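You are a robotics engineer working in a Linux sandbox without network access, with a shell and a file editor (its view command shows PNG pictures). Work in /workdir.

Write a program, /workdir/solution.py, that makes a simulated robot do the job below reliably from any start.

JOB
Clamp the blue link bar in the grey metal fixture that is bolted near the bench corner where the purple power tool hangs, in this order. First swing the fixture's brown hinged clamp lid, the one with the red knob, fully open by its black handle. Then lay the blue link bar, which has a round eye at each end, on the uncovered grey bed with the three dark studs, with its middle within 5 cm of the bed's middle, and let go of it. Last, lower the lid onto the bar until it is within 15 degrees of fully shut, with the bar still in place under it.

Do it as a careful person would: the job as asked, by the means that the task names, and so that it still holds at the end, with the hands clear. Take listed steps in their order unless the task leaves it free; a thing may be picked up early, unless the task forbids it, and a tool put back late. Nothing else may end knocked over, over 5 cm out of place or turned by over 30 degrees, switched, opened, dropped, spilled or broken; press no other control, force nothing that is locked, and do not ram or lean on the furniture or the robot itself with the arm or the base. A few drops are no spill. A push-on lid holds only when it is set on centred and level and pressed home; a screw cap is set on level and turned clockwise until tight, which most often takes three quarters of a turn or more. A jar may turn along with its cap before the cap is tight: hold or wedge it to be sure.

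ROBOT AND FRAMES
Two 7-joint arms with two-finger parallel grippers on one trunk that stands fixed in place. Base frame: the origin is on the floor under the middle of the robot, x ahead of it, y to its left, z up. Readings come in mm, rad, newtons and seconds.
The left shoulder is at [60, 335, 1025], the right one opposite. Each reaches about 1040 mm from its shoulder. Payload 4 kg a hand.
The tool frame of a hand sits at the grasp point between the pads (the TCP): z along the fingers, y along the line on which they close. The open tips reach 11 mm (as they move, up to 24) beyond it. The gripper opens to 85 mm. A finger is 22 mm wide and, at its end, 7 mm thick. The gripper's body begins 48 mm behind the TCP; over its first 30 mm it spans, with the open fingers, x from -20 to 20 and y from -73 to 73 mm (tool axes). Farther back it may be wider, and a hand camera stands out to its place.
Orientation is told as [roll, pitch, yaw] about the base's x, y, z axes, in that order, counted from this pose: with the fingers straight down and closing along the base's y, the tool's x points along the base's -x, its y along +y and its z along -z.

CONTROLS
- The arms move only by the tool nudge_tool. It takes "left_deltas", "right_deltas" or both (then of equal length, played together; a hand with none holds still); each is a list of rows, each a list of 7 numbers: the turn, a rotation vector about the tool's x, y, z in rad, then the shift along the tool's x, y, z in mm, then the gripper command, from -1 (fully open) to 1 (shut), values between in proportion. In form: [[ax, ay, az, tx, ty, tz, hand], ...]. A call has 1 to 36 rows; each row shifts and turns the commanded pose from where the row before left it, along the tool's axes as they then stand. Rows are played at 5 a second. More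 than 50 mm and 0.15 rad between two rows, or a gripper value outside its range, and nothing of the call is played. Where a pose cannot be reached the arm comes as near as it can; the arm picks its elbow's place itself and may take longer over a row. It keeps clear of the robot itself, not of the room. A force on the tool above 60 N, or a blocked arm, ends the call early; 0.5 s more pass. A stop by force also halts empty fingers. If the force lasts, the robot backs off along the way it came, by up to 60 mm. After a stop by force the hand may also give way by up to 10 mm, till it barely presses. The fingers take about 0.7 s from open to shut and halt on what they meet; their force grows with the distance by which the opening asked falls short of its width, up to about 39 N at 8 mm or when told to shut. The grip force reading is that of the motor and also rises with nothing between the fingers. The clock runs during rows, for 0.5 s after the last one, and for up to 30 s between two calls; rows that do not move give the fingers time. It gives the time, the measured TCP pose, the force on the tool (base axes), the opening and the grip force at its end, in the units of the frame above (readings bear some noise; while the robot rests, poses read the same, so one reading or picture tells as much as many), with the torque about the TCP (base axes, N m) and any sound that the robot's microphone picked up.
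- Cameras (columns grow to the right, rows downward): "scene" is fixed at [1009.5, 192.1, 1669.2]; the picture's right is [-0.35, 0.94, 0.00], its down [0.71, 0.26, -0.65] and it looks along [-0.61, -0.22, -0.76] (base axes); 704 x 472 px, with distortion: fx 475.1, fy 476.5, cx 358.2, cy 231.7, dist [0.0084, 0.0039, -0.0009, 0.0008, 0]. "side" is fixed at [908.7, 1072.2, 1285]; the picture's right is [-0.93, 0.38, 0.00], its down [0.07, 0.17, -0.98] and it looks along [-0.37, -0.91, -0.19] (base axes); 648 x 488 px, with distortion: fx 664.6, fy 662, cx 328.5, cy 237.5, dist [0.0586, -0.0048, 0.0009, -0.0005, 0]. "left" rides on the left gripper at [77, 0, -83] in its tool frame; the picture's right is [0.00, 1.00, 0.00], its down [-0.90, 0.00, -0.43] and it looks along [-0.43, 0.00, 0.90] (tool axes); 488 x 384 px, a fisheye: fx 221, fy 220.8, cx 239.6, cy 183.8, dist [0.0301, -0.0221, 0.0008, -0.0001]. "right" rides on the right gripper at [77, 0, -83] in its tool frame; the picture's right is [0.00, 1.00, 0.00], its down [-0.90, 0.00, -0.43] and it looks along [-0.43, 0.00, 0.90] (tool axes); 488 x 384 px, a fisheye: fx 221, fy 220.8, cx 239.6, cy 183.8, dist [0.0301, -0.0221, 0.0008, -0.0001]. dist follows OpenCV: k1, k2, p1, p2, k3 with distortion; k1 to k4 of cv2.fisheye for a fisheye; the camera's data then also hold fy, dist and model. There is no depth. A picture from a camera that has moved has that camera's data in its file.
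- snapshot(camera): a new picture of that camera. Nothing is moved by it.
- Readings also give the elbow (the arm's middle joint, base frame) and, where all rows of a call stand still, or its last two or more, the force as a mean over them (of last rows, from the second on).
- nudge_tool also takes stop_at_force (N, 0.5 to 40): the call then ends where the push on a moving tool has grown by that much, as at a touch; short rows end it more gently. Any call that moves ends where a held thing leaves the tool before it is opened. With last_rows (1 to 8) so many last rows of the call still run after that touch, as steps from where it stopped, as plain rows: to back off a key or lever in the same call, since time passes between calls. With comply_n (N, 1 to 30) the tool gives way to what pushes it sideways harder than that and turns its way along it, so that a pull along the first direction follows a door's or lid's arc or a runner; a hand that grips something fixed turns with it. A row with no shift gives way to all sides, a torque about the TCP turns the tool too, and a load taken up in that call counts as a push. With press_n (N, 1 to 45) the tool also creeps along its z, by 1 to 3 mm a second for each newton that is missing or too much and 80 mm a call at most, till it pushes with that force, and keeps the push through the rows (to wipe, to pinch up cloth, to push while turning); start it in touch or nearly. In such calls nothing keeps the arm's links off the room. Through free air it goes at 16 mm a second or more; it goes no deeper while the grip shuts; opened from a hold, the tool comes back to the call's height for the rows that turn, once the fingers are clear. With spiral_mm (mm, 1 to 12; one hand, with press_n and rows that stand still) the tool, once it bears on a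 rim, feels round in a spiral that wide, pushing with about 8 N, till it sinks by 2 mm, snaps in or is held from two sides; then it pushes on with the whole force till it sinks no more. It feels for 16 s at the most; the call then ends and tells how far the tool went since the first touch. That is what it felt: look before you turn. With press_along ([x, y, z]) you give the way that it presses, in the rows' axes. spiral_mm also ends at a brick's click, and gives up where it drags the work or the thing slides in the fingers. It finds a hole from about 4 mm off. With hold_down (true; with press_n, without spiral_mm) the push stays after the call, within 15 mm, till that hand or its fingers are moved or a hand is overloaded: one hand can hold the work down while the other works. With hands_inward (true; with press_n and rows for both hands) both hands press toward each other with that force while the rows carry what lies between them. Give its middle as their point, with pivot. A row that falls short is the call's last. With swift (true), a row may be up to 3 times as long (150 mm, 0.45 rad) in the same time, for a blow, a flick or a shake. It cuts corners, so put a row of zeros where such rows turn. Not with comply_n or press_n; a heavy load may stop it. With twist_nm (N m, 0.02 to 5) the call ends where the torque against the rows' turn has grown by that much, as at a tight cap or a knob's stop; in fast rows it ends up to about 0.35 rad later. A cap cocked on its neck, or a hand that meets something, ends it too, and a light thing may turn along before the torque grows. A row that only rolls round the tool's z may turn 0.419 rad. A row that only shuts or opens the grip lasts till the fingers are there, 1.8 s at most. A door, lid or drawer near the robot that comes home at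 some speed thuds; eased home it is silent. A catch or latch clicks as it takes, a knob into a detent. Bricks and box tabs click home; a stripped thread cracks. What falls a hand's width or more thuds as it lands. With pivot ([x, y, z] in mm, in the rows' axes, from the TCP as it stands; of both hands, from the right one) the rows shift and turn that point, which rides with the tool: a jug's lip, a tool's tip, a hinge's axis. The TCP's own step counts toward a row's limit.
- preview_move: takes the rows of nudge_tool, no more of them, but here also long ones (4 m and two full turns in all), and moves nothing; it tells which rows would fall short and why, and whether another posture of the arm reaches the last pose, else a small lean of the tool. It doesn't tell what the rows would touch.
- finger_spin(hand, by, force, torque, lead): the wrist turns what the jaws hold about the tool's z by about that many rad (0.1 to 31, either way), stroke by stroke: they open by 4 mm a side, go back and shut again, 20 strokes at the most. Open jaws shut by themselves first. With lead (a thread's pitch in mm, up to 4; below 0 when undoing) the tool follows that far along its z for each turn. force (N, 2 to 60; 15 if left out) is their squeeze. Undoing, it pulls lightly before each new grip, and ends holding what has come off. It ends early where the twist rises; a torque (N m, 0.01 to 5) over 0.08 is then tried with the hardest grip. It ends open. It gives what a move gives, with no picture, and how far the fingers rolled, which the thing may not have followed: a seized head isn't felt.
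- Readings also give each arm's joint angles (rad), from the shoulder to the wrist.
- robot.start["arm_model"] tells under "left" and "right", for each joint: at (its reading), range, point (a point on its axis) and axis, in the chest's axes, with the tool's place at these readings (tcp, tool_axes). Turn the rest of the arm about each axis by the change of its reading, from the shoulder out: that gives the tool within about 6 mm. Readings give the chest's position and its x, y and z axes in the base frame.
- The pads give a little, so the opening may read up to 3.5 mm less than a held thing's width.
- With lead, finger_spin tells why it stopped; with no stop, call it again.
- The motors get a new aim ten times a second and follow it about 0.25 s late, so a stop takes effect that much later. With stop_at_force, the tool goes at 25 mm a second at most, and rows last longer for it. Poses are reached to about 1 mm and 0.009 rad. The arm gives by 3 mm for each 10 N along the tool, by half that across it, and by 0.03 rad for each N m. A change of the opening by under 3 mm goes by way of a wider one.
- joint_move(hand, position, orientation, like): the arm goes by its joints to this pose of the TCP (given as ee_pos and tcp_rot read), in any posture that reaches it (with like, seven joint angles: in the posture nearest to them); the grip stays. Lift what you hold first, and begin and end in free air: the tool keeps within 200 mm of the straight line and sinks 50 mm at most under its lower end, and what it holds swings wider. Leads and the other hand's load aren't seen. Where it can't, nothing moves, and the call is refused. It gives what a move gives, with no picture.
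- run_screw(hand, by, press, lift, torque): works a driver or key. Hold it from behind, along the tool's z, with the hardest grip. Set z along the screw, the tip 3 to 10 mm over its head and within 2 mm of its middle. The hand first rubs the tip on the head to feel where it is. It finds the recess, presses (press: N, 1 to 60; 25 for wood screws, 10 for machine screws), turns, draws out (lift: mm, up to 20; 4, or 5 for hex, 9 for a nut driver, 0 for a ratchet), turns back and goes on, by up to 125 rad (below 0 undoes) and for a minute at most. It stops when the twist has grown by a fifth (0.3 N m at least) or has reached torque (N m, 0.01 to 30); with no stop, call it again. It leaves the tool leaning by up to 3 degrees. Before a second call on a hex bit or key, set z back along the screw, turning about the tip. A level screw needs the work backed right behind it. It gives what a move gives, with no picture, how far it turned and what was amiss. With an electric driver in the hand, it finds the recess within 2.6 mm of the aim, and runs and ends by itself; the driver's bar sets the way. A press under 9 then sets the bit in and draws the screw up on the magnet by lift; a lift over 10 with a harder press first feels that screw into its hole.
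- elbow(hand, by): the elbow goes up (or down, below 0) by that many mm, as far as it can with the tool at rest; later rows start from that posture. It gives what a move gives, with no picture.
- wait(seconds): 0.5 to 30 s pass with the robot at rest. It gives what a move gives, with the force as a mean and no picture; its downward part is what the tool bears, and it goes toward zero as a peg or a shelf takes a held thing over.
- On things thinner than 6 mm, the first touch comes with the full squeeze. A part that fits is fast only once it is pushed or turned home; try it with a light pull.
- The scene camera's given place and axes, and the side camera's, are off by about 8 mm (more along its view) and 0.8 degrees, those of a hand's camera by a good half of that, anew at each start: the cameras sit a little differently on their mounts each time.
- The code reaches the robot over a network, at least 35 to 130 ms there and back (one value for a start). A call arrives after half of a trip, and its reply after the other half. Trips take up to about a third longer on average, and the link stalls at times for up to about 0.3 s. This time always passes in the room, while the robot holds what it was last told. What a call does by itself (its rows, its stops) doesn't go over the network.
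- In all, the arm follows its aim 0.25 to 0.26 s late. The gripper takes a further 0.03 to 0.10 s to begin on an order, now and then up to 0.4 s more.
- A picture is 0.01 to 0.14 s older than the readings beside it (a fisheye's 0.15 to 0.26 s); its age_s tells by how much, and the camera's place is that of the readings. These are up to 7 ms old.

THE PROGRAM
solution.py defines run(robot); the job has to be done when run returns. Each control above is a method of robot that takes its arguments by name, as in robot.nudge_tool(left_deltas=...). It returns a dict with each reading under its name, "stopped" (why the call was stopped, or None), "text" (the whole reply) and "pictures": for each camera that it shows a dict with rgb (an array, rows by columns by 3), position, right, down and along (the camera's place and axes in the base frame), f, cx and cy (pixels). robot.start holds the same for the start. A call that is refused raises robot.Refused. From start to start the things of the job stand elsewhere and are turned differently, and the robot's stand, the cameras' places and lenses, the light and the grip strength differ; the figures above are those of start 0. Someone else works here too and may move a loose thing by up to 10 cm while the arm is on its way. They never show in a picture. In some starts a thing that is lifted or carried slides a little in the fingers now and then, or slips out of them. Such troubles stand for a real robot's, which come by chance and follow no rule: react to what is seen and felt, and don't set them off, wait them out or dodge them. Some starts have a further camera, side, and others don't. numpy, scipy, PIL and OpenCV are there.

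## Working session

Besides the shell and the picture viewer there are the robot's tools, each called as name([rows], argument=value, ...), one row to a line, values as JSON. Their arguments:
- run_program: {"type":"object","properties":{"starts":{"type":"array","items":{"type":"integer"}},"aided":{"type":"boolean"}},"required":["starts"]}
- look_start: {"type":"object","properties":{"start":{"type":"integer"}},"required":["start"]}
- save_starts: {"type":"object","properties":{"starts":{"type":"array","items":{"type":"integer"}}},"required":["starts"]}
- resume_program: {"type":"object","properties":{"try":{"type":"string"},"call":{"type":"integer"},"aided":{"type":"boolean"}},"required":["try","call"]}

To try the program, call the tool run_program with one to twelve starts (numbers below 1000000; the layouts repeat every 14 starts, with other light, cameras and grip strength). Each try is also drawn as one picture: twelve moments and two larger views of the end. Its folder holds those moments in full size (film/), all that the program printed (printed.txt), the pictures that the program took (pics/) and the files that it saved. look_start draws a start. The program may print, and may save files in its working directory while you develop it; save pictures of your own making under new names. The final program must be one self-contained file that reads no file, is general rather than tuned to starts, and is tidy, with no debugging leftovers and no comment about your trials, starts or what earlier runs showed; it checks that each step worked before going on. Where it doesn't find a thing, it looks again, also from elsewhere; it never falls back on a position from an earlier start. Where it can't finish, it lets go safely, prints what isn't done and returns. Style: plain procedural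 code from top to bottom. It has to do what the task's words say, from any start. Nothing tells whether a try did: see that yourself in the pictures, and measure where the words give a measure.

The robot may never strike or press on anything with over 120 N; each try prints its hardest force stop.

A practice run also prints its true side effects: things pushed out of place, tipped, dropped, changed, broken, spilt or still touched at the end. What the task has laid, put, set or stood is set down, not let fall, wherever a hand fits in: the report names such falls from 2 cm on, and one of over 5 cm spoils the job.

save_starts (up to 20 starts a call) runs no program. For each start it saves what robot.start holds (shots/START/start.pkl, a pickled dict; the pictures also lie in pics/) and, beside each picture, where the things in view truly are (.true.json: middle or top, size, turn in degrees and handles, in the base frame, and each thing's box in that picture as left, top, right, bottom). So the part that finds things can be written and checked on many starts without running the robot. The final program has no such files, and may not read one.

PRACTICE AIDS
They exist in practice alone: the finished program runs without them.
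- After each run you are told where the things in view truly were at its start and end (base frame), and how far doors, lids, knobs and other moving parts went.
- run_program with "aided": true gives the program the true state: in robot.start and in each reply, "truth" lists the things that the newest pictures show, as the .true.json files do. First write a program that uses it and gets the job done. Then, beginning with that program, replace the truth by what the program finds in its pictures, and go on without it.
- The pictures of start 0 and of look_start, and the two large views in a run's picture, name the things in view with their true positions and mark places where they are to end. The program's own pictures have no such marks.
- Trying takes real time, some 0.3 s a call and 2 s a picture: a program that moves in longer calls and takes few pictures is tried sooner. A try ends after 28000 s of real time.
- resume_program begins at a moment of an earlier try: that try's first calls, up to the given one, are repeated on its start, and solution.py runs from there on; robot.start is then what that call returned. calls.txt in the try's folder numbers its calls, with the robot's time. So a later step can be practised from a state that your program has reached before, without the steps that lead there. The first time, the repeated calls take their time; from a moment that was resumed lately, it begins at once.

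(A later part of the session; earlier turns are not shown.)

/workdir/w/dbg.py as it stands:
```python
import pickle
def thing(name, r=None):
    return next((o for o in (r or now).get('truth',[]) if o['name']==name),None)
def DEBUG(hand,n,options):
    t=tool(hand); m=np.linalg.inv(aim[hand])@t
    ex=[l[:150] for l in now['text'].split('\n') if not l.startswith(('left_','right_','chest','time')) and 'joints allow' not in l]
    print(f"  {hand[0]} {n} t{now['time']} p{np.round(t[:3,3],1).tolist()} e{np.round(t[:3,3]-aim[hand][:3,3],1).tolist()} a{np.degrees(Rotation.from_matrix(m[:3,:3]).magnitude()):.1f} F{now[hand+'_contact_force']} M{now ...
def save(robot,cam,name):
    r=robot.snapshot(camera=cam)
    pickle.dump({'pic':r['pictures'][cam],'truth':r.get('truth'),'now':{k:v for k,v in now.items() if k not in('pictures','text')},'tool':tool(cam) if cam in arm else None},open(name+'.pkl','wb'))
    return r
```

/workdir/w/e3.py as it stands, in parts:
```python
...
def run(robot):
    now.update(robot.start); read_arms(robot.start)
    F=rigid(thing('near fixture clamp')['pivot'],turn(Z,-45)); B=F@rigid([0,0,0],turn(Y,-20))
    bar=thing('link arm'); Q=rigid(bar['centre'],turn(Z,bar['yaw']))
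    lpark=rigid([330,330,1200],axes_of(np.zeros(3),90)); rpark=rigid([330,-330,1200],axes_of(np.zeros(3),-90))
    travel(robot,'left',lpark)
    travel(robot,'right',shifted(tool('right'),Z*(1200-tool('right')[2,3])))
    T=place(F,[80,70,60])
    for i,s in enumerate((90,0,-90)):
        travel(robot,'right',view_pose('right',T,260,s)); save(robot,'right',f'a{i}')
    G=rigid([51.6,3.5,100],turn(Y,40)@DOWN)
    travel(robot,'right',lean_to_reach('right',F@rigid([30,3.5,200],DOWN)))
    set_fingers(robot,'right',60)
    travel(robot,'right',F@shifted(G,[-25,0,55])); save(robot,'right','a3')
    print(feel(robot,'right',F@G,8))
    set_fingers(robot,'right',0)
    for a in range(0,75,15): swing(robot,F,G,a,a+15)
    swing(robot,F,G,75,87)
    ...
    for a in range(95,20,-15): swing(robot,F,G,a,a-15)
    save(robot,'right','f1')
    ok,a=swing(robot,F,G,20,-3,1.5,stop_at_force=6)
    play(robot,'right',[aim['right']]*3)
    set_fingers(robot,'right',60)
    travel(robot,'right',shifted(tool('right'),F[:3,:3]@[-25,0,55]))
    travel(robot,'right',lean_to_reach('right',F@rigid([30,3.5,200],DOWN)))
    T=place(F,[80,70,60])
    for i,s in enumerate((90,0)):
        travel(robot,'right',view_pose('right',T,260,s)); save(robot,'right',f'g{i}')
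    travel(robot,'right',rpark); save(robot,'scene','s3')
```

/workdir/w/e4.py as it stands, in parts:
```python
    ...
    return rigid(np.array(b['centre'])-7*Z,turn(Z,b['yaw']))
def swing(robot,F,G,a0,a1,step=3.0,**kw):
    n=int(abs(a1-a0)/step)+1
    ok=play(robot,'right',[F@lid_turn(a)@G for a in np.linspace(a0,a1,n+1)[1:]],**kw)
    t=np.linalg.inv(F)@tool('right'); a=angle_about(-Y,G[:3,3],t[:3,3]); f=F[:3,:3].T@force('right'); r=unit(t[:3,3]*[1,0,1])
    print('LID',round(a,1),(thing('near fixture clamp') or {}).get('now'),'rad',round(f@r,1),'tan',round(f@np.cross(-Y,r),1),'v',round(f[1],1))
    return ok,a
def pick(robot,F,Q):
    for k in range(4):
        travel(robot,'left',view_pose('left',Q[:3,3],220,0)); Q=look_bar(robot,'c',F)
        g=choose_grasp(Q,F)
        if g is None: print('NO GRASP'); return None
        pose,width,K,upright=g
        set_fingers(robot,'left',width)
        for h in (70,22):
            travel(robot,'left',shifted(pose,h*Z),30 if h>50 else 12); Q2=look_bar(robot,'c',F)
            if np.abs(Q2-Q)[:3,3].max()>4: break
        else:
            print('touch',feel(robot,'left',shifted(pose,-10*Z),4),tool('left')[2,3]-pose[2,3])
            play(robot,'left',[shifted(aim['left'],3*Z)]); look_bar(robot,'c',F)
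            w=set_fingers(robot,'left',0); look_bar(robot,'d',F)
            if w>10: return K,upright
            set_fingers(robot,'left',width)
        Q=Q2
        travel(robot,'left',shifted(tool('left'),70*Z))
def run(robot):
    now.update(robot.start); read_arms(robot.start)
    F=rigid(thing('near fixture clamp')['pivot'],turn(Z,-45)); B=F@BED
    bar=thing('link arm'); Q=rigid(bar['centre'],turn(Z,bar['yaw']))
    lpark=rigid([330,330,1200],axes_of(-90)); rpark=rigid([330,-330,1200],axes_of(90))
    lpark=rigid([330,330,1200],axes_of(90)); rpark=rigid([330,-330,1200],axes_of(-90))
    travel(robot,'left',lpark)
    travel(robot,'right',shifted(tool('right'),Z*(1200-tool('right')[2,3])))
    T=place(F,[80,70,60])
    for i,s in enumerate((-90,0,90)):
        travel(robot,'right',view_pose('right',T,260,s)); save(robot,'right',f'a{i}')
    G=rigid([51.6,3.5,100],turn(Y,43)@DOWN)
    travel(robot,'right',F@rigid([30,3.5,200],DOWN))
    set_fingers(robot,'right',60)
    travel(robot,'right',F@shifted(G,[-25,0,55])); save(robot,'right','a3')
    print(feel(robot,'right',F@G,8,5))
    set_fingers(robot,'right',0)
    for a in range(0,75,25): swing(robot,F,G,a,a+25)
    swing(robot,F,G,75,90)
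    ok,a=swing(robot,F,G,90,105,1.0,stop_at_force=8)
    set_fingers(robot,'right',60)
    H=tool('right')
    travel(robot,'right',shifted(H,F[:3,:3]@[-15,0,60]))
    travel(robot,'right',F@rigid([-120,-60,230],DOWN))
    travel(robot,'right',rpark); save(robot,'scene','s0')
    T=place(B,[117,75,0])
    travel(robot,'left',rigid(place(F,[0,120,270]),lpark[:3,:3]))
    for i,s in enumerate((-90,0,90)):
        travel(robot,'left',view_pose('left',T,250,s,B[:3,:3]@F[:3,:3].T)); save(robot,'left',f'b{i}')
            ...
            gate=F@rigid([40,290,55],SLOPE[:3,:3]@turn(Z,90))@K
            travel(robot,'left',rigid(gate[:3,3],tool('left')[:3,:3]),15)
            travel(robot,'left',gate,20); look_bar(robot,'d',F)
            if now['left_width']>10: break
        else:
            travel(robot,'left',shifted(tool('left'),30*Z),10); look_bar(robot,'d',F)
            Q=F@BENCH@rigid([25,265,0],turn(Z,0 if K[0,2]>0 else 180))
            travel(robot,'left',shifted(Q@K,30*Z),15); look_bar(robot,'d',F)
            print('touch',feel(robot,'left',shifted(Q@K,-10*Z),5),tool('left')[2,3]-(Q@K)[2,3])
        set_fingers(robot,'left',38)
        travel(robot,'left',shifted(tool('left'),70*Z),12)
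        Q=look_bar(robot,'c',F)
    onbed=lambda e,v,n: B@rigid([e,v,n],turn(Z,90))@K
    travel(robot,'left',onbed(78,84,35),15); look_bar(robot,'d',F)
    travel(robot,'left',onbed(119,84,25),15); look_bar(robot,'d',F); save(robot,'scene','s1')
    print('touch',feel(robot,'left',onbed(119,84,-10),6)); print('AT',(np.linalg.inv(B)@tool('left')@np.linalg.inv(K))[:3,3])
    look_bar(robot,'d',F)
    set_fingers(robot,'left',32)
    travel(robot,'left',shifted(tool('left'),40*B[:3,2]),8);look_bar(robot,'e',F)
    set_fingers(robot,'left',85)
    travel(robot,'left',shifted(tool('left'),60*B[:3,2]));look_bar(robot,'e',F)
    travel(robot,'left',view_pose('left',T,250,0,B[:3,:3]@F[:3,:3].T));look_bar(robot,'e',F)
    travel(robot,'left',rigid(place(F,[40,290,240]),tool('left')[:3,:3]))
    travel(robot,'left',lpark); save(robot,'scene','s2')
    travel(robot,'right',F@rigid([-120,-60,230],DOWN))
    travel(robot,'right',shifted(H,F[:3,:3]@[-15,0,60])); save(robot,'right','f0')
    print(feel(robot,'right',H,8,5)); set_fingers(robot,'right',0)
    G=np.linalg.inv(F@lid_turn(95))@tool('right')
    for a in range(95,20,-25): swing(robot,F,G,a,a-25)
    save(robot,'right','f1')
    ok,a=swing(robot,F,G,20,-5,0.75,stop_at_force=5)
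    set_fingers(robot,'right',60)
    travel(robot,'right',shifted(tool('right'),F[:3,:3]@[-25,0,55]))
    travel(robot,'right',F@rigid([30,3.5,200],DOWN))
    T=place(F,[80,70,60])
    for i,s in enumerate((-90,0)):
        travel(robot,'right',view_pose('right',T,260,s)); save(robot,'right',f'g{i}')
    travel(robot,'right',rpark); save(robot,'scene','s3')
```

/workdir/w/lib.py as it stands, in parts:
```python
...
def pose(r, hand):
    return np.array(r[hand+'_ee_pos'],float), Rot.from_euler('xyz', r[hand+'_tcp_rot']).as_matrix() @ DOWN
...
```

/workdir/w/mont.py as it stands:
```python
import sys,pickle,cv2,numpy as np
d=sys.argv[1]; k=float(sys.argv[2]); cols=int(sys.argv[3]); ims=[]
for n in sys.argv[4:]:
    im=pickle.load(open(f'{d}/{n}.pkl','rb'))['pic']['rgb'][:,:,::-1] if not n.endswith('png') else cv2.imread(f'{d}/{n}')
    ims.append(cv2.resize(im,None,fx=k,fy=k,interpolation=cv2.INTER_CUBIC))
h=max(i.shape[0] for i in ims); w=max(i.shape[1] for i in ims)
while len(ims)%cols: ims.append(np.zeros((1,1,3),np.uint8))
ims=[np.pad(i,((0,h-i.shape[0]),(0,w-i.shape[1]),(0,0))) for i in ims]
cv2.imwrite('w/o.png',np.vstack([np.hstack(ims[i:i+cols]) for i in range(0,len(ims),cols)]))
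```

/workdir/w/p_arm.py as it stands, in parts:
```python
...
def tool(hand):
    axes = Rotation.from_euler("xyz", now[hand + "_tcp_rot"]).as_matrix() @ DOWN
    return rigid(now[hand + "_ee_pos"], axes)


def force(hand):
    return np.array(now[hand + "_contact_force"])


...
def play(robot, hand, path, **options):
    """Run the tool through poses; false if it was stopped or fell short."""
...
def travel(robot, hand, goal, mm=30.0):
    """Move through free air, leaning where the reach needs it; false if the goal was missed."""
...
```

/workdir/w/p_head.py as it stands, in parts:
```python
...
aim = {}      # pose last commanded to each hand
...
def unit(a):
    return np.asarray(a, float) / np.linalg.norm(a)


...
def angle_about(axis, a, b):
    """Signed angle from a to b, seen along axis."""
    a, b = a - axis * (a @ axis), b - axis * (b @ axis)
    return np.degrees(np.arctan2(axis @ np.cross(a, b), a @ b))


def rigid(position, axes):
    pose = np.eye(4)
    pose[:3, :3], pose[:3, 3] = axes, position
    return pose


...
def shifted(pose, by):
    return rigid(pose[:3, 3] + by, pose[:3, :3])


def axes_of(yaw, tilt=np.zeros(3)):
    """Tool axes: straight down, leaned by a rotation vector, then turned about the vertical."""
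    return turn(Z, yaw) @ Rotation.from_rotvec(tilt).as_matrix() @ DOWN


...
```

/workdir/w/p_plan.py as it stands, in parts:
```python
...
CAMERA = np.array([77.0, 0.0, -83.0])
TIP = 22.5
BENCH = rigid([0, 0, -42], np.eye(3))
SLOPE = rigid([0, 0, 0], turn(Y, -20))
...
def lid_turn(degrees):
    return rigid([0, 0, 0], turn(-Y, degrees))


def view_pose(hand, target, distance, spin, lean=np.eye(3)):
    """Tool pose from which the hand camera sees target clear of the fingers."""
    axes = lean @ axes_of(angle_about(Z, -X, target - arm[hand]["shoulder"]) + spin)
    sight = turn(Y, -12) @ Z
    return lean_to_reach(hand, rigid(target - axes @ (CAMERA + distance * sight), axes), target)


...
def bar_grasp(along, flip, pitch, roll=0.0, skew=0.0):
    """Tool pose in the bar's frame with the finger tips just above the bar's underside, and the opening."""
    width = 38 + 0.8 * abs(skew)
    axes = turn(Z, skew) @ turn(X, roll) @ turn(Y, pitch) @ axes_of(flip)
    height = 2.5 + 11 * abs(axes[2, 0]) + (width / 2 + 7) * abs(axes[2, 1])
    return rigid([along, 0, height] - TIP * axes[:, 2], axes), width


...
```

run_program(starts=[0,3], aided=true)

```text
start 0: the program ran to its end; ended at 155 s after 97 calls; force stops 0; side effects: none; picture: runs/005_start0/film.png
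truly, at the start (base frame, mm): near fixture clamp middle [589.0, -75.0, 988.0], turned to -0.0 degrees (shut 0.0, open 95.0); link arm middle [690.0, 135.0, 907.0], turned 40.0 degrees; near fixture middle [641.0, -86.0, 970.0], turned -45.0 degrees; purple nutrunner bit middle [316.0, -244.0, 889.0], turned to 0.0 degrees (shut 0.0, open 360.0); blue link arm bush middle [724.0, 163.0, 920.0], slid to 0.0 (shut 0.0, open 10.0); near fixture swing stop middle [747.0, -59.0, 1043.0], turned to -90.0 degrees (shut -90.0, open 0.0)
truly, at the end (base frame, mm): near fixture clamp middle [587.0, -73.0, 991.0], turned to 2.9 degrees (shut 0.0, open 95.0); link arm middle [642.0, -87.0, 981.0], turned 45.0 degrees; near fixture middle [641.0, -86.0, 970.0], turned -45.0 degrees; purple nutrunner bit middle [316.0, -244.0, 889.0], turned to 0.0 degrees (shut 0.0, open 360.0); angle nutrunner middle [471.0, -400.0, 826.0], turned -45.0 degrees; purple nutrunner trigger middle [558.0, -487.0, 857.0], turned to -0.0 degrees (shut 0.0, open 8.0)
truly, parts that move: near fixture clamp turns from 0 (shut) to 95 (open) degrees: -0 at the start, -0 to 95 on the way, 2.9 at the end; purple nutrunner bit turns from 0 (shut) to 360 (open) degrees: 0 at the start, 0 to 0 on the way, 0 at the end; blue link arm bush slides from 0 (shut) to 10 (open) mm: 0 at the start, 0 to 0 on the way, 0 at the end; near fixture swing stop turns from -90 (shut) to 0 (open) degrees: -90 at the start, -90 to -90 on the way, -90 at the end; purple nutrunner trigger turns from 0 (shut) to 8 (open) degrees: -0 at the start, -0 to -0 on the way, -0 at the end
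8 t107.5 p[738.0, 105.4, 1180.0] e[-1.3, -0.4, -2.0] a0.4 F[-0.2, -0.4, 0.7] M[0.0, 0.0, 0.01] w85.3 spin21/19  
  l 16 t111.4 p[332.1, 329.8, 1200.5] e[2.1, -0.2, 0.5] a0.2 F[0.5, 0.5, 0.3] M[0.0, -0.01, -0.03] w85.3 spin89/93  
  r 11 t114.5 p[378.6, -28.8, 1170.9] e[-0.1, -0.2, -1.1] a0.2 F[0.7, -0.3, -0.1] M[0.0, 0.02, 0.01] w59.6 spin-91/-97  
  r 9 t116.9 p[423.6, 16.0, 1045.0] e[0.1, 1.1, 1.8] a0.4 F[-0.9, 0.0, -0.3] M[-0.01, 0.02, -0.02] w59.6 spin-55/-64  
  r 13 t120.1 p[434.0, 4.2, 983.5] e[-0.1, -0.1, 0.3] a0.3 F[-0.3, -0.4, -0.8] M[0.02, -0.02, 0.0] w59.6 spin-49/-58 {'stop_at_force': 8} 
False
  r 1 t121.5 p[434.4, 5.1, 984.1] e[0.3, 0.8, 0.9] a0.2 F[2.3, 0.4, -0.2] M[0.29, -0.31, 0.38] w29.4 spin-49/-58  
  r 2 t122.5 p[434.4, 5.1, 984.1] e[0.3, 0.8, 0.9] a0.3 F[3.9, 2.2, -0.4] M[0.18, -0.12, 0.01] w29.4 spin-49/-58  
  r 9 t124.9 p[451.0, -11.7, 1020.9] e[-2.9, 2.7, -3.4] a0.7 F[-1.7, 5.3, -10.4] M[0.26, 0.07, -0.11] w29.4 spin-70/-77  
LID 72.6 73.0 rad -3.7 tan 10.9 v 2.5
  r 9 t127.3 p[480.3, -40.8, 1048.1] e[-3.3, 3.3, -1.0] a1.1 F[-5.4, 3.8, -3.9] M[0.23, 0.21, 0.11] w29.4 spin-96/-102  
LID 47.4 47.8 rad -1.4 tan 7.5 v -1.1
  r 9 t129.7 p[515.1, -75.5, 1054.6] e[-2.8, 2.9, 0.8] a0.7 F[-4.5, 4.4, 1.7] M[-0.22, 0.47, 0.15] w29.4 spin-115/-119  
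LID 22.1 22.5 rad 1.2 tan 6.4 v -0.1
  r 34 t136.6 p[541.9, -102.0, 1045.2] e[-8.5, 8.9, 7.7] a4.3 F[0.2, 1.0, -1.5] M[0.23, -0.14, 0.0] w29.4 spin-122/-123 {'stop_at_force': 5} ["stopped in row 30 (right hand): the force on the tool changed by as much as was asked; the commanded pose now lies on the row's line, as far along as "]
LID 2.3 2.9 rad -1.6 tan -0.1 v 0.8
  r 1 t137.7 p[542.9, -101.7, 1046.1] e[1.0, 0.3, 0.9] a0.7 F[-0.3, 0.4, 0.4] M[0.01, 0.01, 0.0] w60.0 spin-122/-123  
  r 2 t138.7 p[542.9, -101.7, 1046.1] e[1.0, 0.3, 0.9] a0.7 F[0.0, 0.5, -0.1] M[0.0, 0.05, -0.01] w60.0 spin-122/-123  
  r 3 t139.9 p[523.9, -83.6, 1101.2] e[-1.3, 0.4, 0.1] a0.4 F[1.0, 0.2, 0.2] M[-0.03, -0.03, 0.01] w60.0 spin-119/-120  
  r 6 t141.7 p[530.8, -91.8, 1142.2] e[1.1, -2.1, 0.2] a0.3 F[-0.7, -0.6, -0.1] M[0.01, 0.02, 0.0] w60.0 spin-108/-111  
  r 29 t148.1 p[586.7, -64.2, 1172.2] e[0.6, 0.7, -0.2] a0.3 F[-0.2, -0.1, 0.2] M[-0.03, 0.03, 0.0] w59.4 spin93/83  
  r 13 t151.4 p[580.6, -92.8, 1171.2] e[0.1, 0.0, -0.1] a0.3 F[-1.0, 0.8, -0.7] M[-0.01, -0.02, -0.03] w59.4 spin-0/-8  
  r 12 t154.5 p[327.5, -331.5, 1198.6] e[-2.5, -1.5, -1.4] a0.3 F[-0.4, 0.2, -1.9] M[-0.03, -0.02, -0.02] w59.4 spin-89/-86

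start 3: the program ran to its end; ended at 151 s after 98 calls; force stops 0; side effects: none; picture: runs/005_start3/film.png
truly, at the start (base frame, mm): near fixture clamp middle [483.0, -40.0, 988.0], turned to -0.0 degrees (shut 0.0, open 95.0); link arm middle [818.0, 307.0, 907.0], turned 72.0 degrees; near fixture middle [535.0, -50.0, 970.0], turned -45.0 degrees; near fixture swing stop middle [641.0, -24.0, 1043.0], turned to -90.0 degrees (shut -90.0, open 0.0); purple nutrunner bit middle [210.0, -209.0, 889.0], turned to 0.0 degrees (shut 0.0, open 360.0); sensor lead middle [623.0, -128.0, 931.0]; red tag middle [706.0, 362.0, 879.0], turned -45.0 degrees
truly, at the end (base frame, mm): near fixture clamp middle [473.0, -30.0, 1002.0], turned to 14.6 degrees (shut 0.0, open 95.0); link arm middle [534.0, -54.0, 981.0], turned 46.0 degrees; near fixture middle [535.0, -50.0, 970.0], turned -45.0 degrees; purple nutrunner bit middle [210.0, -209.0, 889.0], turned to 0.0 degrees (shut 0.0, open 360.0); angle nutrunner middle [365.0, -365.0, 826.0], turned -45.0 degrees; purple nutrunner trigger middle [452.0, -452.0, 857.0], turned to -0.0 degrees (shut 0.0, open 8.0); blue link arm bush middle [561.0, -20.0, 993.0], slid to 0.0 (shut 0.0, open 10.0); sensor lead middle [623.0, -128.0, 931.0]
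truly, parts that move: near fixture clamp turns from 0 (shut) to 95 (open) degrees: -0 at the start, -0 to 95 on the way, 14.6 at the end; near fixture swing stop turns from -90 (shut) to 0 (open) degrees: -90 at the start, -90 to -90 on the way, -90 at the end; purple nutrunner bit turns from 0 (shut) to 360 (open) degrees: 0 at the start, 0 to 0 on the way, 0 at the end; purple nutrunner trigger turns from 0 (shut) to 8 (open) degrees: -0 at the start, -0 to -0 on the way, -0 at the end; blue link arm bush slides from 0 (shut) to 10 (open) mm: 0 at the start, 0 to 0 on the way, 0 at the end
.4, 141.5, 1181.2] e[0.1, 0.7, -0.8] a0.3 F[0.2, 0.7, 0.2] M[-0.02, 0.01, -0.01] w85.3 spin25/27  
  l 12 t111.3 p[331.5, 328.7, 1199.8] e[1.5, -1.3, -0.2] a0.2 F[0.4, -0.7, -0.4] M[-0.03, 0.02, -0.05] w85.3 spin89/90  
  r 12 t114.5 p[272.8, 6.8, 1170.1] e[0.1, 0.4, -1.9] a0.3 F[0.2, -1.3, -0.6] M[0.02, 0.05, 0.01] w60.1 spin-76/-77  
  r 9 t116.9 p[318.9, 51.6, 1044.8] e[0.7, -1.2, 2.7] a0.3 F[-0.2, -0.1, 0.1] M[0.01, 0.0, 0.01] w60.1 spin-49/-50  
  r 13 t120.2 p[328.6, 42.8, 982.7] e[-0.2, 0.6, 0.6] a0.2 F[-0.2, 0.0, 0.0] M[-0.01, 0.01, -0.01] w60.1 spin-43/-44 {'stop_at_force': 8} 
False
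  r 1 t121.4 p[327.2, 42.0, 982.8] e[-1.6, -0.2, 0.7] a0.2 F[-3.9, -4.6, 1.1] M[0.08, -0.03, 0.06] w29.3 spin-43/-44  
  r 2 t122.3 p[327.2, 42.0, 982.8] e[-1.6, -0.2, 0.7] a0.2 F[-3.9, -4.3, 0.4] M[-0.07, -0.12, -0.03] w29.3 spin-43/-44  
  r 9 t125.5 p[346.1, 23.0, 1024.2] e[-0.4, 0.3, 0.2] a0.2 F[-0.5, -1.7, -15.7] M[0.12, 0.23, 0.22] w29.3 spin-59/-58  
LID 70.1 70.3 rad -11.9 tan 10.3 v -1.6
  r 9 t127.8 p[375.0, -6.4, 1050.0] e[-1.2, 0.6, 0.1] a0.4 F[0.7, 4.4, -19.1] M[0.22, 0.19, 0.25] w29.3 spin-83/-82  
LID 45.6 46.2 rad -17.1 tan 8.9 v 3.6
  r 9 t130.2 p[408.0, -39.3, 1057.2] e[-3.0, 2.5, 1.6] a0.7 F[-5.4, 5.7, -16.1] M[0.23, 0.06, 0.11] w29.3 spin-110/-109  
LID 22.0 22.8 rad -16.6 tan 6.7 v 0.2
  r 34 t133.4 p[420.0, -50.6, 1055.2] e[-24.1, 24.3, 15.3] a16.5 F[-1.1, 0.7, -15.4] M[0.14, 0.0, 0.33] w29.3 spin-116/-115 {'stop_at_force': 5} ["stopped in row 13 (right hand): the force on the tool changed by as much as was asked; the commanded pose now lies on the row's line, as far along as "]
LID 13.7 14.6 rad -15.3 tan -2.0 v -0.3
  r 1 t135.3 p[418.5, -50.3, 1054.5] e[-1.5, 0.3, -0.7] a0.7 F[0.2, -0.2, -0.3] M[0.0, 0.02, 0.02] w60.0 spin-116/-115  
  r 2 t136.3 p[418.5, -50.3, 1054.6] e[-1.5, 0.3, -0.6] a0.7 F[0.2, -0.8, 0.4] M[-0.03, -0.01, 0.03] w60.0 spin-116/-115  
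  r 3 t137.4 p[400.1, -31.5, 1110.6] e[-0.7, 1.1, 1.0] a0.2 F[0.2, -0.5, -1.0] M[0.0, 0.02, 0.01] w60.0 spin-110/-108  
  r 4 t138.8 p[424.8, -56.6, 1141.1] e[1.1, -1.9, -0.9] a0.5 F[0.6, 0.2, 0.5] M[-0.02, -0.02, -0.04] w60.0 spin-98/-97  
  r 28 t145.0 p[492.2, -24.3, 1172.8] e[-0.0, 0.4, -0.5] a0.2 F[-0.2, 0.0, 0.7] M[-0.01, -0.03, -0.01] w60.0 spin93/83  
  r 13 t148.2 p[486.3, -56.0, 1173.7] e[-0.6, -0.3, 0.4] a0.5 F[-0.9, -0.4, 1.3] M[0.01, -0.02, 0.02] w60.0 spin-0/-6  
  r 11 t151.2 p[328.7, -329.2, 1201.5] e[-1.3, 0.8, 1.5] a0.5 F[0.5, 0.5, 1.6] M[0.01, 0.03, 0.0] w60.0 spin-89/-87
```

```bash
cd /workdir; for s in 0 3; do grep -v '^  [lr] ' runs/005_start$s/printed.txt | tr '\n' ';' | cut -c1-1900; echo; echo; done; grep -E 'out of reach|stopped' runs/005_start3/printed.txt | cut -c1-260; ls runs/005_start3/*.pkl | xargs -n1 basename | tr '\n' ' '; python3 w/mont.py runs/005_start3 1 3 d05 d08 d09 e12 e13 g0
```

```text
False;LID 20.3 19.8 rad -2.6 tan -12.9 v 9.3;LID 45.4 44.9 rad -0.6 tan -10.3 v 5.2;LID 71.8 71.3 rad 0.1 tan -6.3 v 1.8;LID 87.9 87.5 rad 1.6 tan -6.2 v 5.4;LID 95.4 95.0 rad 2.0 tan 0.2 v 0.9;BAR c [690.0, 135.0, 907.0] 40.0 0 [-16. 276. -35.];GRASP 10 180 0 0 0 43;BAR c [690.0, 135.0, 907.0] 40.0 0 [-16. 276. -35.];BAR c [690.0, 135.0, 907.0] 40.0 0 [-16. 276. -35.];touch True -2.2999999999999545;BAR c [690.0, 135.0, 907.0] 40.0 0 [-16. 276. -35.];BAR d [691.0, 134.0, 908.0] 40.0 0 [-14. 276. -34.];BAR d [690.0, 134.0, 947.0] 40.0 0 [-15. 275.   5.];BAR d [738.0, 109.0, 1005.0] 45.0 20 [ 37. 291.  63.];BAR d [610.0, -54.0, 1001.0] 45.0 20 [62. 86. 59.];BAR d [638.0, -84.0, 1004.0] 45.0 20 [103.  84.  62.];touch True;AT [118.86767987  84.05725892   0.57617989];BAR d [645.0, -90.0, 983.0] 45.0 20 [112.  85.  41.];BAR e [642.0, -87.0, 981.0] 45.0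 21 [107.  85.  39.];BAR e [642.0, -87.0, 981.0] 45.0 21 [107.  85.  39.];BAR e [642.0, -87.0, 981.0] 45.0 21 [107.  85.  39.];False;LID 72.6 73.0 rad -3.7 tan 10.9 v 2.5;LID 47.4 47.8 rad -1.4 tan 7.5 v -1.1;LID 22.1 22.5 rad 1.2 tan 6.4 v -0.1;LID 2.3 2.9 rad -1.6 tan -0.1 v 0.8;


False;LID 20.2 19.2 rad -0.6 tan -11.8 v -2.9;LID 46.1 45.0 rad 1.4 tan -9.2 v -4.6;LID 72.5 71.0 rad 0.8 tan -6.4 v -3.9;LID 88.3 87.0 rad 0.6 tan -5.2 v -7.2;LID 96.4 95.0 rad -1.1 tan -0.6 v -3.6;BAR c [818.0, 307.0, 907.0] 72.0 0 [ 53. 538. -35.];GRASP 10 180 -15 0 -40 44;BAR c [818.0, 307.0, 907.0] 72.0 0 [ 53. 538. -35.];BAR c [818.0, 307.0, 907.0] 72.0 0 [ 53. 538. -35.];touch False -8.580340587631781;BAR c [818.0, 307.0, 907.0] 72.0 0 [ 53. 538. -35.];BAR d [812.0, 309.0, 907.0] 34.0 0 [ 47. 535. -35.];BAR d [812.0, 310.0, 948.0] 34.0 0 [ 47. 536.   6.];BAR d [630.0, 141.0, 1005.0] 47.0 20 [ 37. 288.  63.];BAR d [503.0, -22.0, 1003.0] 46.0 19 [63. 83. 61.];BAR d [532.0, -52.0, 1007.0] 47.0 20 [105.  82.  65.];touch True;AT [ 1.18495394e+02  8.39245592e+01 -1.05177246e-01];BAR d [537.0, -57.0, 983.0] 46.0 20 [112.  82.  41.];BAR e [534.0, -54.0, 981.0] 46.0 21 [107.  82.  39.];BAR e [534.0, -54.0, 981.0] 46.0 21 [107.  82.  39.];BAR e [534.0, -54.0, 981.0] 46.0 21 [107.  82.  39.];False;LID 70.1 70.3 rad -11.9 tan 10.3 v -1.6;LID 45.6 46.2 rad -17.1 tan 8.9 v 3.6;LID 22.0 22.8 rad -16.6 tan 6.7 v 0.2;LID 13.7 14.6 rad -15.3 tan -2.0 v -0.3;


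  r 16 t40.6 p[328.6, 40.8, 981.9] e[3.9, -3.4, 15.9] a5.2 F[-1.7, -3.4, 0.2] M[-0.19, 0.17, 0.11] w29.3 spin-43/-45 {'stop_at_force': 8} ["stopped in row 11 (right hand): the force on the tool changed by as much as was asked; the commanded pose now lies on th
  l 11 t74.5 p[815.6, 314.6, 918.3] e[-0.6, 1.2, 1.2] a0.3 F[0.3, -0.3, 0.3] M[-0.01, -0.01, 0.04] w70.5 spin-38/-34 {'stop_at_force': 4} ["stopped in row 11 (left hand): the force on the tool changed by as much as was asked; the commanded pose now lies on the
  l 12 t94.8 p[536.5, -47.8, 1000.9] e[-2.6, 2.6, 9.2] a0.3 F[-1.1, 0.7, 0.7] M[-0.01, -0.01, 0.02] w21.1 spin-105/-92 {'stop_at_force': 6} ["stopped in row 11 (left hand): the force on the tool changed by as much as was asked; the commanded pose now lies on t
  l 4 t96.0 p[536.2, -47.7, 1000.8] e[-2.9, 2.7, 9.1] a0.3 F[-1.1, -0.2, 1.2] M[0.03, 0.03, -0.01] w21.1 spin-105/-92 {'stop_at_force': 6} ["stopped in row 3 (left hand): the force on the tool changed by as much as was asked; the commanded pose now lies on the
  r 34 t133.4 p[420.0, -50.6, 1055.2] e[-24.1, 24.3, 15.3] a16.5 F[-1.1, 0.7, -15.4] M[0.14, 0.0, 0.33] w29.3 spin-116/-115 {'stop_at_force': 5} ["stopped in row 13 (right hand): the force on the tool changed by as much as was asked; the commanded pose now lie
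a0.pkl a1.pkl a2.pkl a3.pkl b0.pkl b1.pkl b2.pkl c01.pkl c02.pkl c03.pkl c04.pkl d05.pkl d06.pkl d07.pkl d08.pkl d09.pkl d10.pkl e11.pkl e12.pkl e13.pkl f0.pkl f1.pkl g0.pkl g1.pkl s0.pkl s1.pkl s2.pkl s3.pkl 
```

View /workdir/w/o.png

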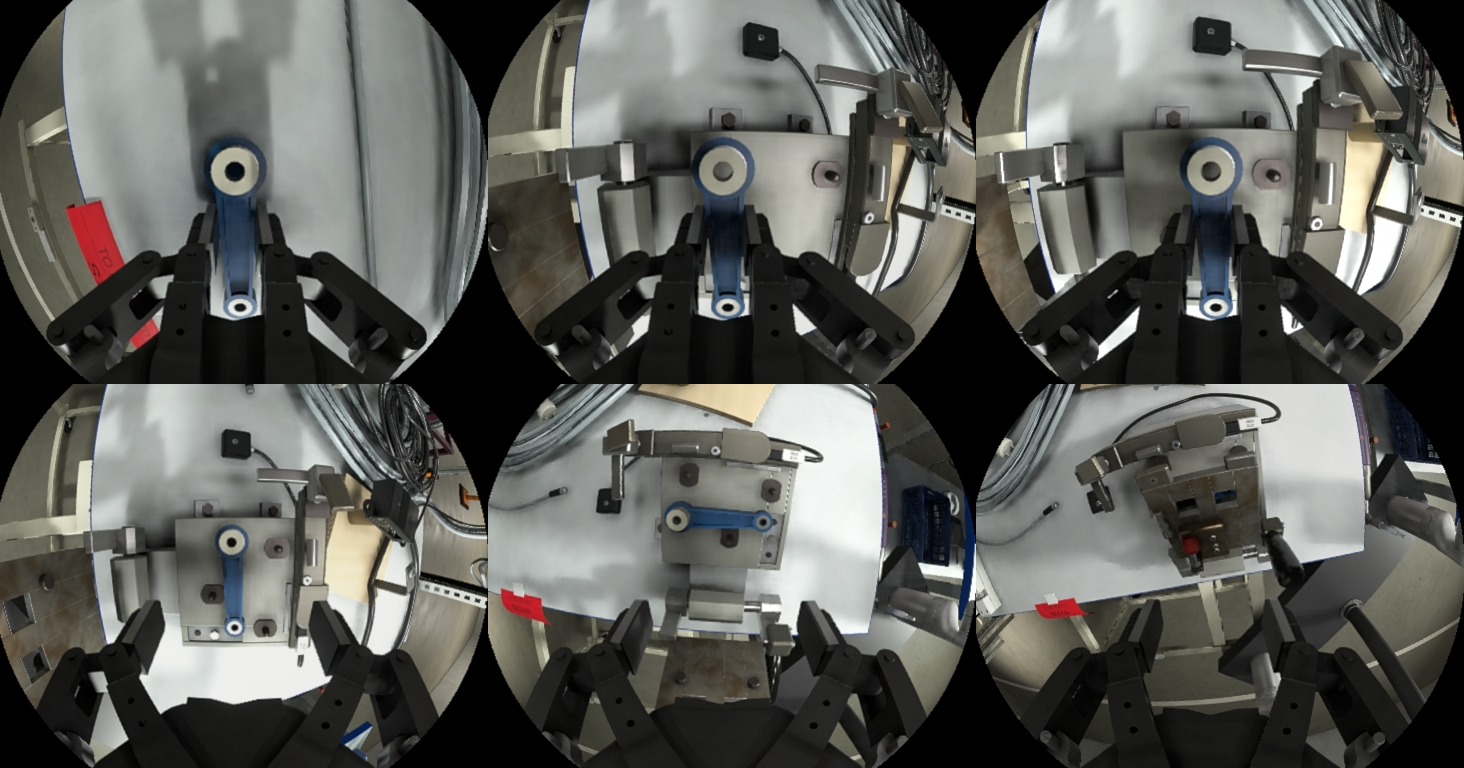

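```bash
cd /workdir; python3 - <<'E'
s=open('w/dbg.py').read()
s=s.replace('import pickle\n','''import pickle, builtins
def print(*a):
    with open('log.txt','a') as f: builtins.print(*a,file=f)
''')
open('w/dbg.py','w').write(s)
s=open('w/p_plan.py').read()
s=s.replace('TIP = 22.5\n','')
s=s.replace('''def view_pose''','''def tip_length(width):
    """How far the finger tips stand beyond the TCP at an opening."""
    return 24 - 13 * (width / 85) ** 2.7


def view_pose''')
s=s.replace('- TIP * axes','- tip_length(width) * axes')
open('w/p_plan.py','w').write(s)
s=open('w/e4.py').read()
a=s.index('def swing');b=s.index('def pick')
s=s[:a]+'''def swing(robot,F,a0,a1,newtons):
    G=np.linalg.inv(F@lid_turn(a0))@aim['right']; G0=np.linalg.inv(F@lid_turn(a0))@tool('right')
    sign=np.sign(a1-a0); led=a0; last=None
    for k in range(25):
        left=abs(a1-led)
        if left<0.1: break
        near=left<27
        n=int(min(left,9 if near else 12)/(0.75 if near else 3)+0.5) or 1
        angles=np.linspace(led,led+sign*min(left,9 if near else 12),n+1)[1:]
        ok=play(robot,'right',[F@lid_turn(a)@G for a in angles],stop_at_force=newtons if near else 25)
        t=np.linalg.inv(F)@tool('right'); a=angle_about(-Y,G0[:3,3],t[:3,3]); led=angles[-1]
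        if not ok:
            led=a; G=np.linalg.inv(F@lid_turn(a))@aim['right']
        f=(F@lid_turn(a))[:3,:3].T@force('right'); r=unit(G[:3,3]*[1,0,1])
        print('LID',round(a,1),(thing('near fixture clamp') or {}).get('now'),'rad',round(f@r,1),'tan',round(f@np.cross(-Y,r),1),'v',round(f[1],1),ok)
        G=shifted(G,0.15*(r*(f@r)+Y*f[1]))
        if not ok:
            if last is not None and abs(a-last)<1: break
            last=a
    return a
'''+s[b:]
s=s.replace('''    for a in range(0,75,25): swing(robot,F,G,a,a+25)
    swing(robot,F,G,75,90)
    ok,a=swing(robot,F,G,90,105,1.0,stop_at_force=8)
''','''    swing(robot,F,0,112,12)
''').replace('''    G=np.linalg.inv(F@lid_turn(95))@tool('right')
    for a in range(95,20,-25): swing(robot,F,G,a,a-25)
    save(robot,'right','f1')
    ok,a=swing(robot,F,G,20,-5,0.75,stop_at_force=5)
''','''    swing(robot,F,95,-12,PRESS)
''').replace("play(robot,'left',[shifted(aim['left'],3*Z)])","play(robot,'left',[shifted(aim['left'],(2-pose[2,2]*(tip_length(20)-tip_length(width)))*Z)])").replace('onbed(119,84','onbed(117,82').replace('onbed(78,84','onbed(78,82').replace("shifted(pose,-10*Z),4)","shifted(pose,-16*Z),4)").replace("onbed(117,82,-10)","onbed(117,82,-16)").replace("shifted(Q@K,-10*Z)","shifted(Q@K,-16*Z)")
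s=s.replace("lpark=rigid([330,330,1200],axes_of(-90)); rpark=rigid([330,-330,1200],axes_of(90))\n    ","")
s=s.replace("enumerate((-90,0,90)):\n        travel(robot,'right'","enumerate((90,0,-90)):\n        travel(robot,'right'").replace("enumerate((-90,0))","enumerate((90,0))")
open('w/e4.py','w').write('PRESS=10\n'+s)
E
grep -n "spin" runs/005_start3/printed.txt | head -5 | cut -c1-160; cat w/p_head.py w/p_arm.py w/p_plan.py w/dbg.py w/e4.py > solution.py
```

```text
1:  l 13 t3.2 p[328.9, 329.7, 1199.4] e[-1.1, -0.3, -0.6] a0.2 F[-0.6, -0.1, 0.5] M[0.01, -0.02, 0.02] w85.4 spin89/90  
2:  r 1 t4.0 p[352.0, -130.7, 1200.2] e[-0.9, -0.3, 0.2] a0.1 F[0.0, -0.3, 0.6] M[0.0, -0.04, 0.0] w85.2 spin-145/-146  
3:  r 34 t11.4 p[494.1, -24.3, 1172.7] e[1.9, 0.4, -0.6] a0.3 F[0.7, 0.6, -0.2] M[-0.01, -0.01, 0.0] w85.2 spin92/82  
4:  r 13 t14.7 p[486.2, -56.0, 1173.8] e[-0.7, -0.3, 0.5] a0.2 F[0.4, -0.1, -0.3] M[0.0, 0.01, 0.0] w85.2 spin0/-6  
5:  r 13 t17.9 p[517.3, -62.4, 1173.4] e[-0.1, 0.7, 0.1] a0.2 F[0.3, 0.0, 0.2] M[-0.05, -0.01, -0.04] w85.2 spin-92/-93  
```

run_program(starts=[1,7,12,10,5,11], aided=true)

```text
start 1: the program ran to its end; ended at 189 s after 132 calls; force stops 0; side effects: none; picture: runs/006_start1/film.png
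truly, at the start (base frame, mm): near fixture clamp middle [589.0, -4.0, 988.0], turned to -0.0 degrees (shut 0.0, open 95.0); link arm middle [853.0, 229.0, 907.0], turned -151.0 degrees; near fixture middle [641.0, -15.0, 970.0], turned -45.0 degrees; purple nutrunner bit middle [316.0, -174.0, 889.0], turned to 0.0 degrees (shut 0.0, open 360.0); near fixture swing stop middle [747.0, 12.0, 1043.0], turned to -90.0 degrees (shut -90.0, open 0.0)
truly, at the end (base frame, mm): near fixture clamp middle [587.0, -2.0, 991.0], turned to 2.9 degrees (shut 0.0, open 95.0); link arm middle [641.0, -18.0, 982.0], turned 45.0 degrees; near fixture middle [641.0, -15.0, 970.0], turned -45.0 degrees; purple nutrunner bit middle [316.0, -174.0, 889.0], turned to 0.0 degrees (shut 0.0, open 360.0); angle nutrunner middle [471.0, -329.0, 826.0], turned -45.0 degrees; purple nutrunner trigger middle [558.0, -416.0, 857.0], turned to -0.0 degrees (shut 0.0, open 8.0)
truly, parts that move: near fixture clamp turns from 0 (shut) to 95 (open) degrees: -0 at the start, -0 to 95 on the way, 2.9 at the end; purple nutrunner bit turns from 0 (shut) to 360 (open) degrees: 0 at the start, 0 to 0 on the way, 0 at the end; near fixture swing stop turns from -90 (shut) to 0 (open) degrees: -90 at the start, -90 to -90 on the way, -90 at the end; blue link arm bush slides from 0 (shut) to 10 (open) mm: 0 at the start, 0 to 0 on the way, 0 at the end; purple nutrunner trigger turns from 0 (shut) to 8 (open) degrees: -0 at the start, -0 to -0 on the way, -0 at the end

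start 7: the program ran to its end; ended at 192 s after 132 calls; force stops 0; side effects: none; picture: runs/006_start7/film.png
truly, at the start (base frame, mm): near fixture clamp middle [589.0, -75.0, 988.0], turned to -0.0 degrees (shut 0.0, open 95.0); link arm middle [924.0, 280.0, 907.0], turned -56.0 degrees; near fixture middle [641.0, -85.0, 970.0], turned -45.0 degrees; purple nutrunner bit middle [316.0, -244.0, 889.0], turned to 0.0 degrees (shut 0.0, open 360.0); near fixture swing stop middle [747.0, -59.0, 1043.0], turned to -90.0 degrees (shut -90.0, open 0.0); sensor lead middle [729.0, -163.0, 931.0]
truly, at the end (base frame, mm): near fixture clamp middle [587.0, -73.0, 991.0], turned to 2.9 degrees (shut 0.0, open 95.0); link arm middle [640.0, -90.0, 981.0], turned 46.0 degrees; near fixture middle [641.0, -85.0, 970.0], turned -45.0 degrees; purple nutrunner bit middle [316.0, -244.0, 889.0], turned to 0.0 degrees (shut 0.0, open 360.0); angle nutrunner middle [471.0, -400.0, 826.0], turned -45.0 degrees; purple nutrunner trigger middle [558.0, -487.0, 857.0], turned to -0.0 degrees (shut 0.0, open 8.0)
truly, parts that move: near fixture clamp turns from 0 (shut) to 95 (open) degrees: -0 at the start, -0 to 95 on the way, 2.9 at the end; purple nutrunner bit turns from 0 (shut) to 360 (open) degrees: 0 at the start, 0 to 0 on the way, 0 at the end; near fixture swing stop turns from -90 (shut) to 0 (open) degrees: -90 at the start, -90 to -90 on the way, -90 at the end; purple nutrunner trigger turns from 0 (shut) to 8 (open) degrees: -0 at the start, -0 to -0 on the way, -0 at the end; blue link arm bush slides from 0 (shut) to 10 (open) mm: 0 at the start, 0 to 0 on the way, 0 at the end

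start 12: the program ran to its end; ended at 140 s after 100 calls; force stops 0; side effects: none; picture: runs/006_start12/film.png
truly, at the start (base frame, mm): near fixture clamp middle [554.0, -39.0, 988.0], turned to -0.0 degrees (shut 0.0, open 95.0); link arm middle [883.0, 236.0, 907.0], turned -132.0 degrees; near fixture middle [606.0, -50.0, 970.0], turned -45.0 degrees; purple nutrunner bit middle [280.0, -209.0, 889.0], turned to 0.0 degrees (shut 0.0, open 360.0); near fixture swing stop middle [712.0, -23.0, 1043.0], turned to -90.0 degrees (shut -90.0, open 0.0); sensor lead middle [694.0, -128.0, 931.0]; angle nutrunner middle [436.0, -365.0, 826.0], turned -45.0 degrees; purple nutrunner trigger middle [523.0, -452.0, 857.0], turned to -0.0 degrees (shut 0.0, open 8.0)
truly, at the end (base frame, mm): near fixture clamp middle [474.0, 41.0, 999.0], turned to 95.0 degrees (shut 0.0, open 95.0); link arm middle [589.0, 80.0, 907.0], turned 147.0 degrees; near fixture middle [606.0, -50.0, 970.0], turned -45.0 degrees; blue link arm bush middle [553.0, 103.0, 920.0], slid to 0.0 (shut 0.0, open 10.0); near fixture swing stop middle [712.0, -23.0, 1043.0], turned to -90.0 degrees (shut -90.0, open 0.0); sensor lead middle [694.0, -128.0, 931.0]; round sensor connector middle [848.0, 118.0, 907.0], turned -45.0 degrees; purple nutrunner bit middle [280.0, -209.0, 889.0], turned to 0.0 degrees (shut 0.0, open 360.0); red tag middle [776.0, 362.0, 879.0], turned -45.0 degrees; angle nutrunner middle [436.0, -365.0, 826.0], turned -45.0 degrees; black sensor bracket middle [843.0, -171.0, 1003.0], turned -45.0 degrees; purple nutrunner trigger middle [523.0, -452.0, 857.0], turned to -0.0 degrees (shut 0.0, open 8.0); plywood jig middle [835.0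, -244.0, 961.0], turned -45.0 degrees
truly, parts that move: near fixture clamp turns from 0 (shut) to 95 (open) degrees: -0 at the start, -0 to 95 on the way, 95 at the end; purple nutrunner bit turns from 0 (shut) to 360 (open) degrees: 0 at the start, 0 to 0 on the way, 0 at the end; near fixture swing stop turns from -90 (shut) to 0 (open) degrees: -90 at the start, -90 to -90 on the way, -90 at the end; purple nutrunner trigger turns from 0 (shut) to 8 (open) degrees: -0 at the start, -0 to -0 on the way, -0 at the end; blue link arm bush slides from 0 (shut) to 10 (open) mm: 0 at the start, 0 to 0 on the way, 0 at the end

start 10: the program ran to its end; ended at 157 s after 107 calls; force stops 0; side effects: none; picture: runs/006_start10/film.png
truly, at the start (base frame, mm): near fixture clamp middle [589.0, -4.0, 988.0], turned to -0.0 degrees (shut 0.0, open 95.0); link arm middle [814.0, 235.0, 907.0], turned 63.0 degrees; near fixture middle [641.0, -15.0, 970.0], turned -45.0 degrees; purple nutrunner bit middle [316.0, -174.0, 889.0], turned to 0.0 degrees (shut 0.0, open 360.0); angle nutrunner middle [471.0, -330.0, 826.0], turned -45.0 degrees; sensor lead middle [729.0, -92.0, 931.0]; near fixture swing stop middle [747.0, 12.0, 1043.0], turned to -90.0 degrees (shut -90.0, open 0.0); purple nutrunner trigger middle [558.0, -417.0, 857.0], turned to -0.0 degrees (shut 0.0, open 8.0)
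truly, at the end (base frame, mm): near fixture clamp middle [585.0, 0.0, 995.0], turned to 6.8 degrees (shut 0.0, open 95.0); link arm middle [638.0, -21.0, 981.0], turned 48.0 degrees; near fixture middle [641.0, -15.0, 970.0], turned -45.0 degrees; purple nutrunner bit middle [316.0, -174.0, 889.0], turned to 0.0 degrees (shut 0.0, open 360.0); angle nutrunner middle [471.0, -330.0, 826.0], turned -45.0 degrees; purple nutrunner trigger middle [558.0, -417.0, 857.0], turned to -0.0 degrees (shut 0.0, open 8.0)
truly, parts that move: near fixture clamp turns from 0 (shut) to 95 (open) degrees: -0 at the start, -0 to 95 on the way, 6.8 at the end; purple nutrunner bit turns from 0 (shut) to 360 (open) degrees: 0 at the start, 0 to 0 on the way, 0 at the end; near fixture swing stop turns from -90 (shut) to 0 (open) degrees: -90 at the start, -90 to -90 on the way, -90 at the end; purple nutrunner trigger turns from 0 (shut) to 8 (open) degrees: -0 at the start, -0 to -0 on the way, -0 at the end; blue link arm bush slides from 0 (shut) to 10 (open) mm: 0 at the start, 0 to 0 on the way, 0 at the end

start 5: the program ran to its end; ended at 160 s after 107 calls; force stops 0; side effects: none; picture: runs/006_start5/film.png
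truly, at the start (base frame, mm): near fixture clamp middle [589.0, -75.0, 988.0], turned to -0.0 degrees (shut 0.0, open 95.0); link arm middle [731.0, 81.0, 907.0], turned 137.0 degrees; near fixture middle [641.0, -85.0, 970.0], turned -45.0 degrees; purple nutrunner bit middle [316.0, -244.0, 889.0], turned to 0.0 degrees (shut 0.0, open 360.0); near fixture swing stop middle [747.0, -59.0, 1043.0], turned to -90.0 degrees (shut -90.0, open 0.0); angle nutrunner middle [471.0, -400.0, 826.0], turned -45.0 degrees; sensor lead middle [729.0, -163.0, 931.0]; purple nutrunner trigger middle [558.0, -487.0, 857.0], turned to -0.0 degrees (shut 0.0, open 8.0)
truly, at the end (base frame, mm): near fixture clamp middle [587.0, -73.0, 991.0], turned to 2.9 degrees (shut 0.0, open 95.0); link arm middle [640.0, -90.0, 982.0], turned 45.0 degrees; near fixture middle [641.0, -85.0, 970.0], turned -45.0 degrees; purple nutrunner bit middle [316.0, -244.0, 889.0], turned to 0.0 degrees (shut 0.0, open 360.0); angle nutrunner middle [471.0, -400.0, 826.0], turned -45.0 degrees; purple nutrunner trigger middle [558.0, -487.0, 857.0], turned to -0.0 degrees (shut 0.0, open 8.0)
truly, parts that move: near fixture clamp turns from 0 (shut) to 95 (open) degrees: -0 at the start, -0 to 95 on the way, 2.9 at the end; purple nutrunner bit turns from 0 (shut) to 360 (open) degrees: 0 at the start, 0 to 0 on the way, 0 at the end; near fixture swing stop turns from -90 (shut) to 0 (open) degrees: -90 at the start, -90 to -90 on the way, -90 at the end; purple nutrunner trigger turns from 0 (shut) to 8 (open) degrees: -0 at the start, -0 to -0 on the way, -0 at the end; blue link arm bush slides from 0 (shut) to 10 (open) mm: 0 at the start, 0 to 0 on the way, 0 at the end

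start 11: the program ran to its end; ended at 164 s after 107 calls; force stops 0; side effects: none; picture: runs/006_start11/film.png
truly, at the start (base frame, mm): near fixture clamp middle [554.0, -39.0, 988.0], turned to -0.0 degrees (shut 0.0, open 95.0); link arm middle [618.0, 133.0, 907.0], turned -137.0 degrees; near fixture middle [606.0, -50.0, 970.0], turned -45.0 degrees; purple nutrunner bit middle [280.0, -209.0, 889.0], turned to 0.0 degrees (shut 0.0, open 360.0); blue link arm bush middle [586.0, 103.0, 920.0], slid to 0.0 (shut 0.0, open 10.0); near fixture swing stop middle [712.0, -23.0, 1043.0], turned to -90.0 degrees (shut -90.0, open 0.0); sensor lead middle [694.0, -128.0, 931.0]; angle nutrunner middle [436.0, -365.0, 826.0], turned -45.0 degrees
truly, at the end (base frame, mm): near fixture clamp middle [552.0, -38.0, 991.0], turned to 2.9 degrees (shut 0.0, open 95.0); link arm middle [604.0, -55.0, 981.0], turned 46.0 degrees; near fixture middle [606.0, -50.0, 970.0], turned -45.0 degrees; purple nutrunner bit middle [280.0, -209.0, 889.0], turned to 0.0 degrees (shut 0.0, open 360.0); angle nutrunner middle [436.0, -365.0, 826.0], turned -45.0 degrees; purple nutrunner trigger middle [523.0, -452.0, 857.0], turned to -0.0 degrees (shut 0.0, open 8.0)
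truly, parts that move: near fixture clamp turns from 0 (shut) to 95 (open) degrees: -0 at the start, -0 to 95 on the way, 2.9 at the end; purple nutrunner bit turns from 0 (shut) to 360 (open) degrees: 0 at the start, 0 to 0 on the way, 0 at the end; blue link arm bush slides from 0 (shut) to 10 (open) mm: 0 at the start, 0 to 0 on the way, 0 at the end; near fixture swing stop turns from -90 (shut) to 0 (open) degrees: -90 at the start, -90 to -90 on the way, -90 at the end; purple nutrunner trigger turns from 0 (shut) to 8 (open) degrees: -0 at the start, -0 to -0 on the way, -0 at the end
```

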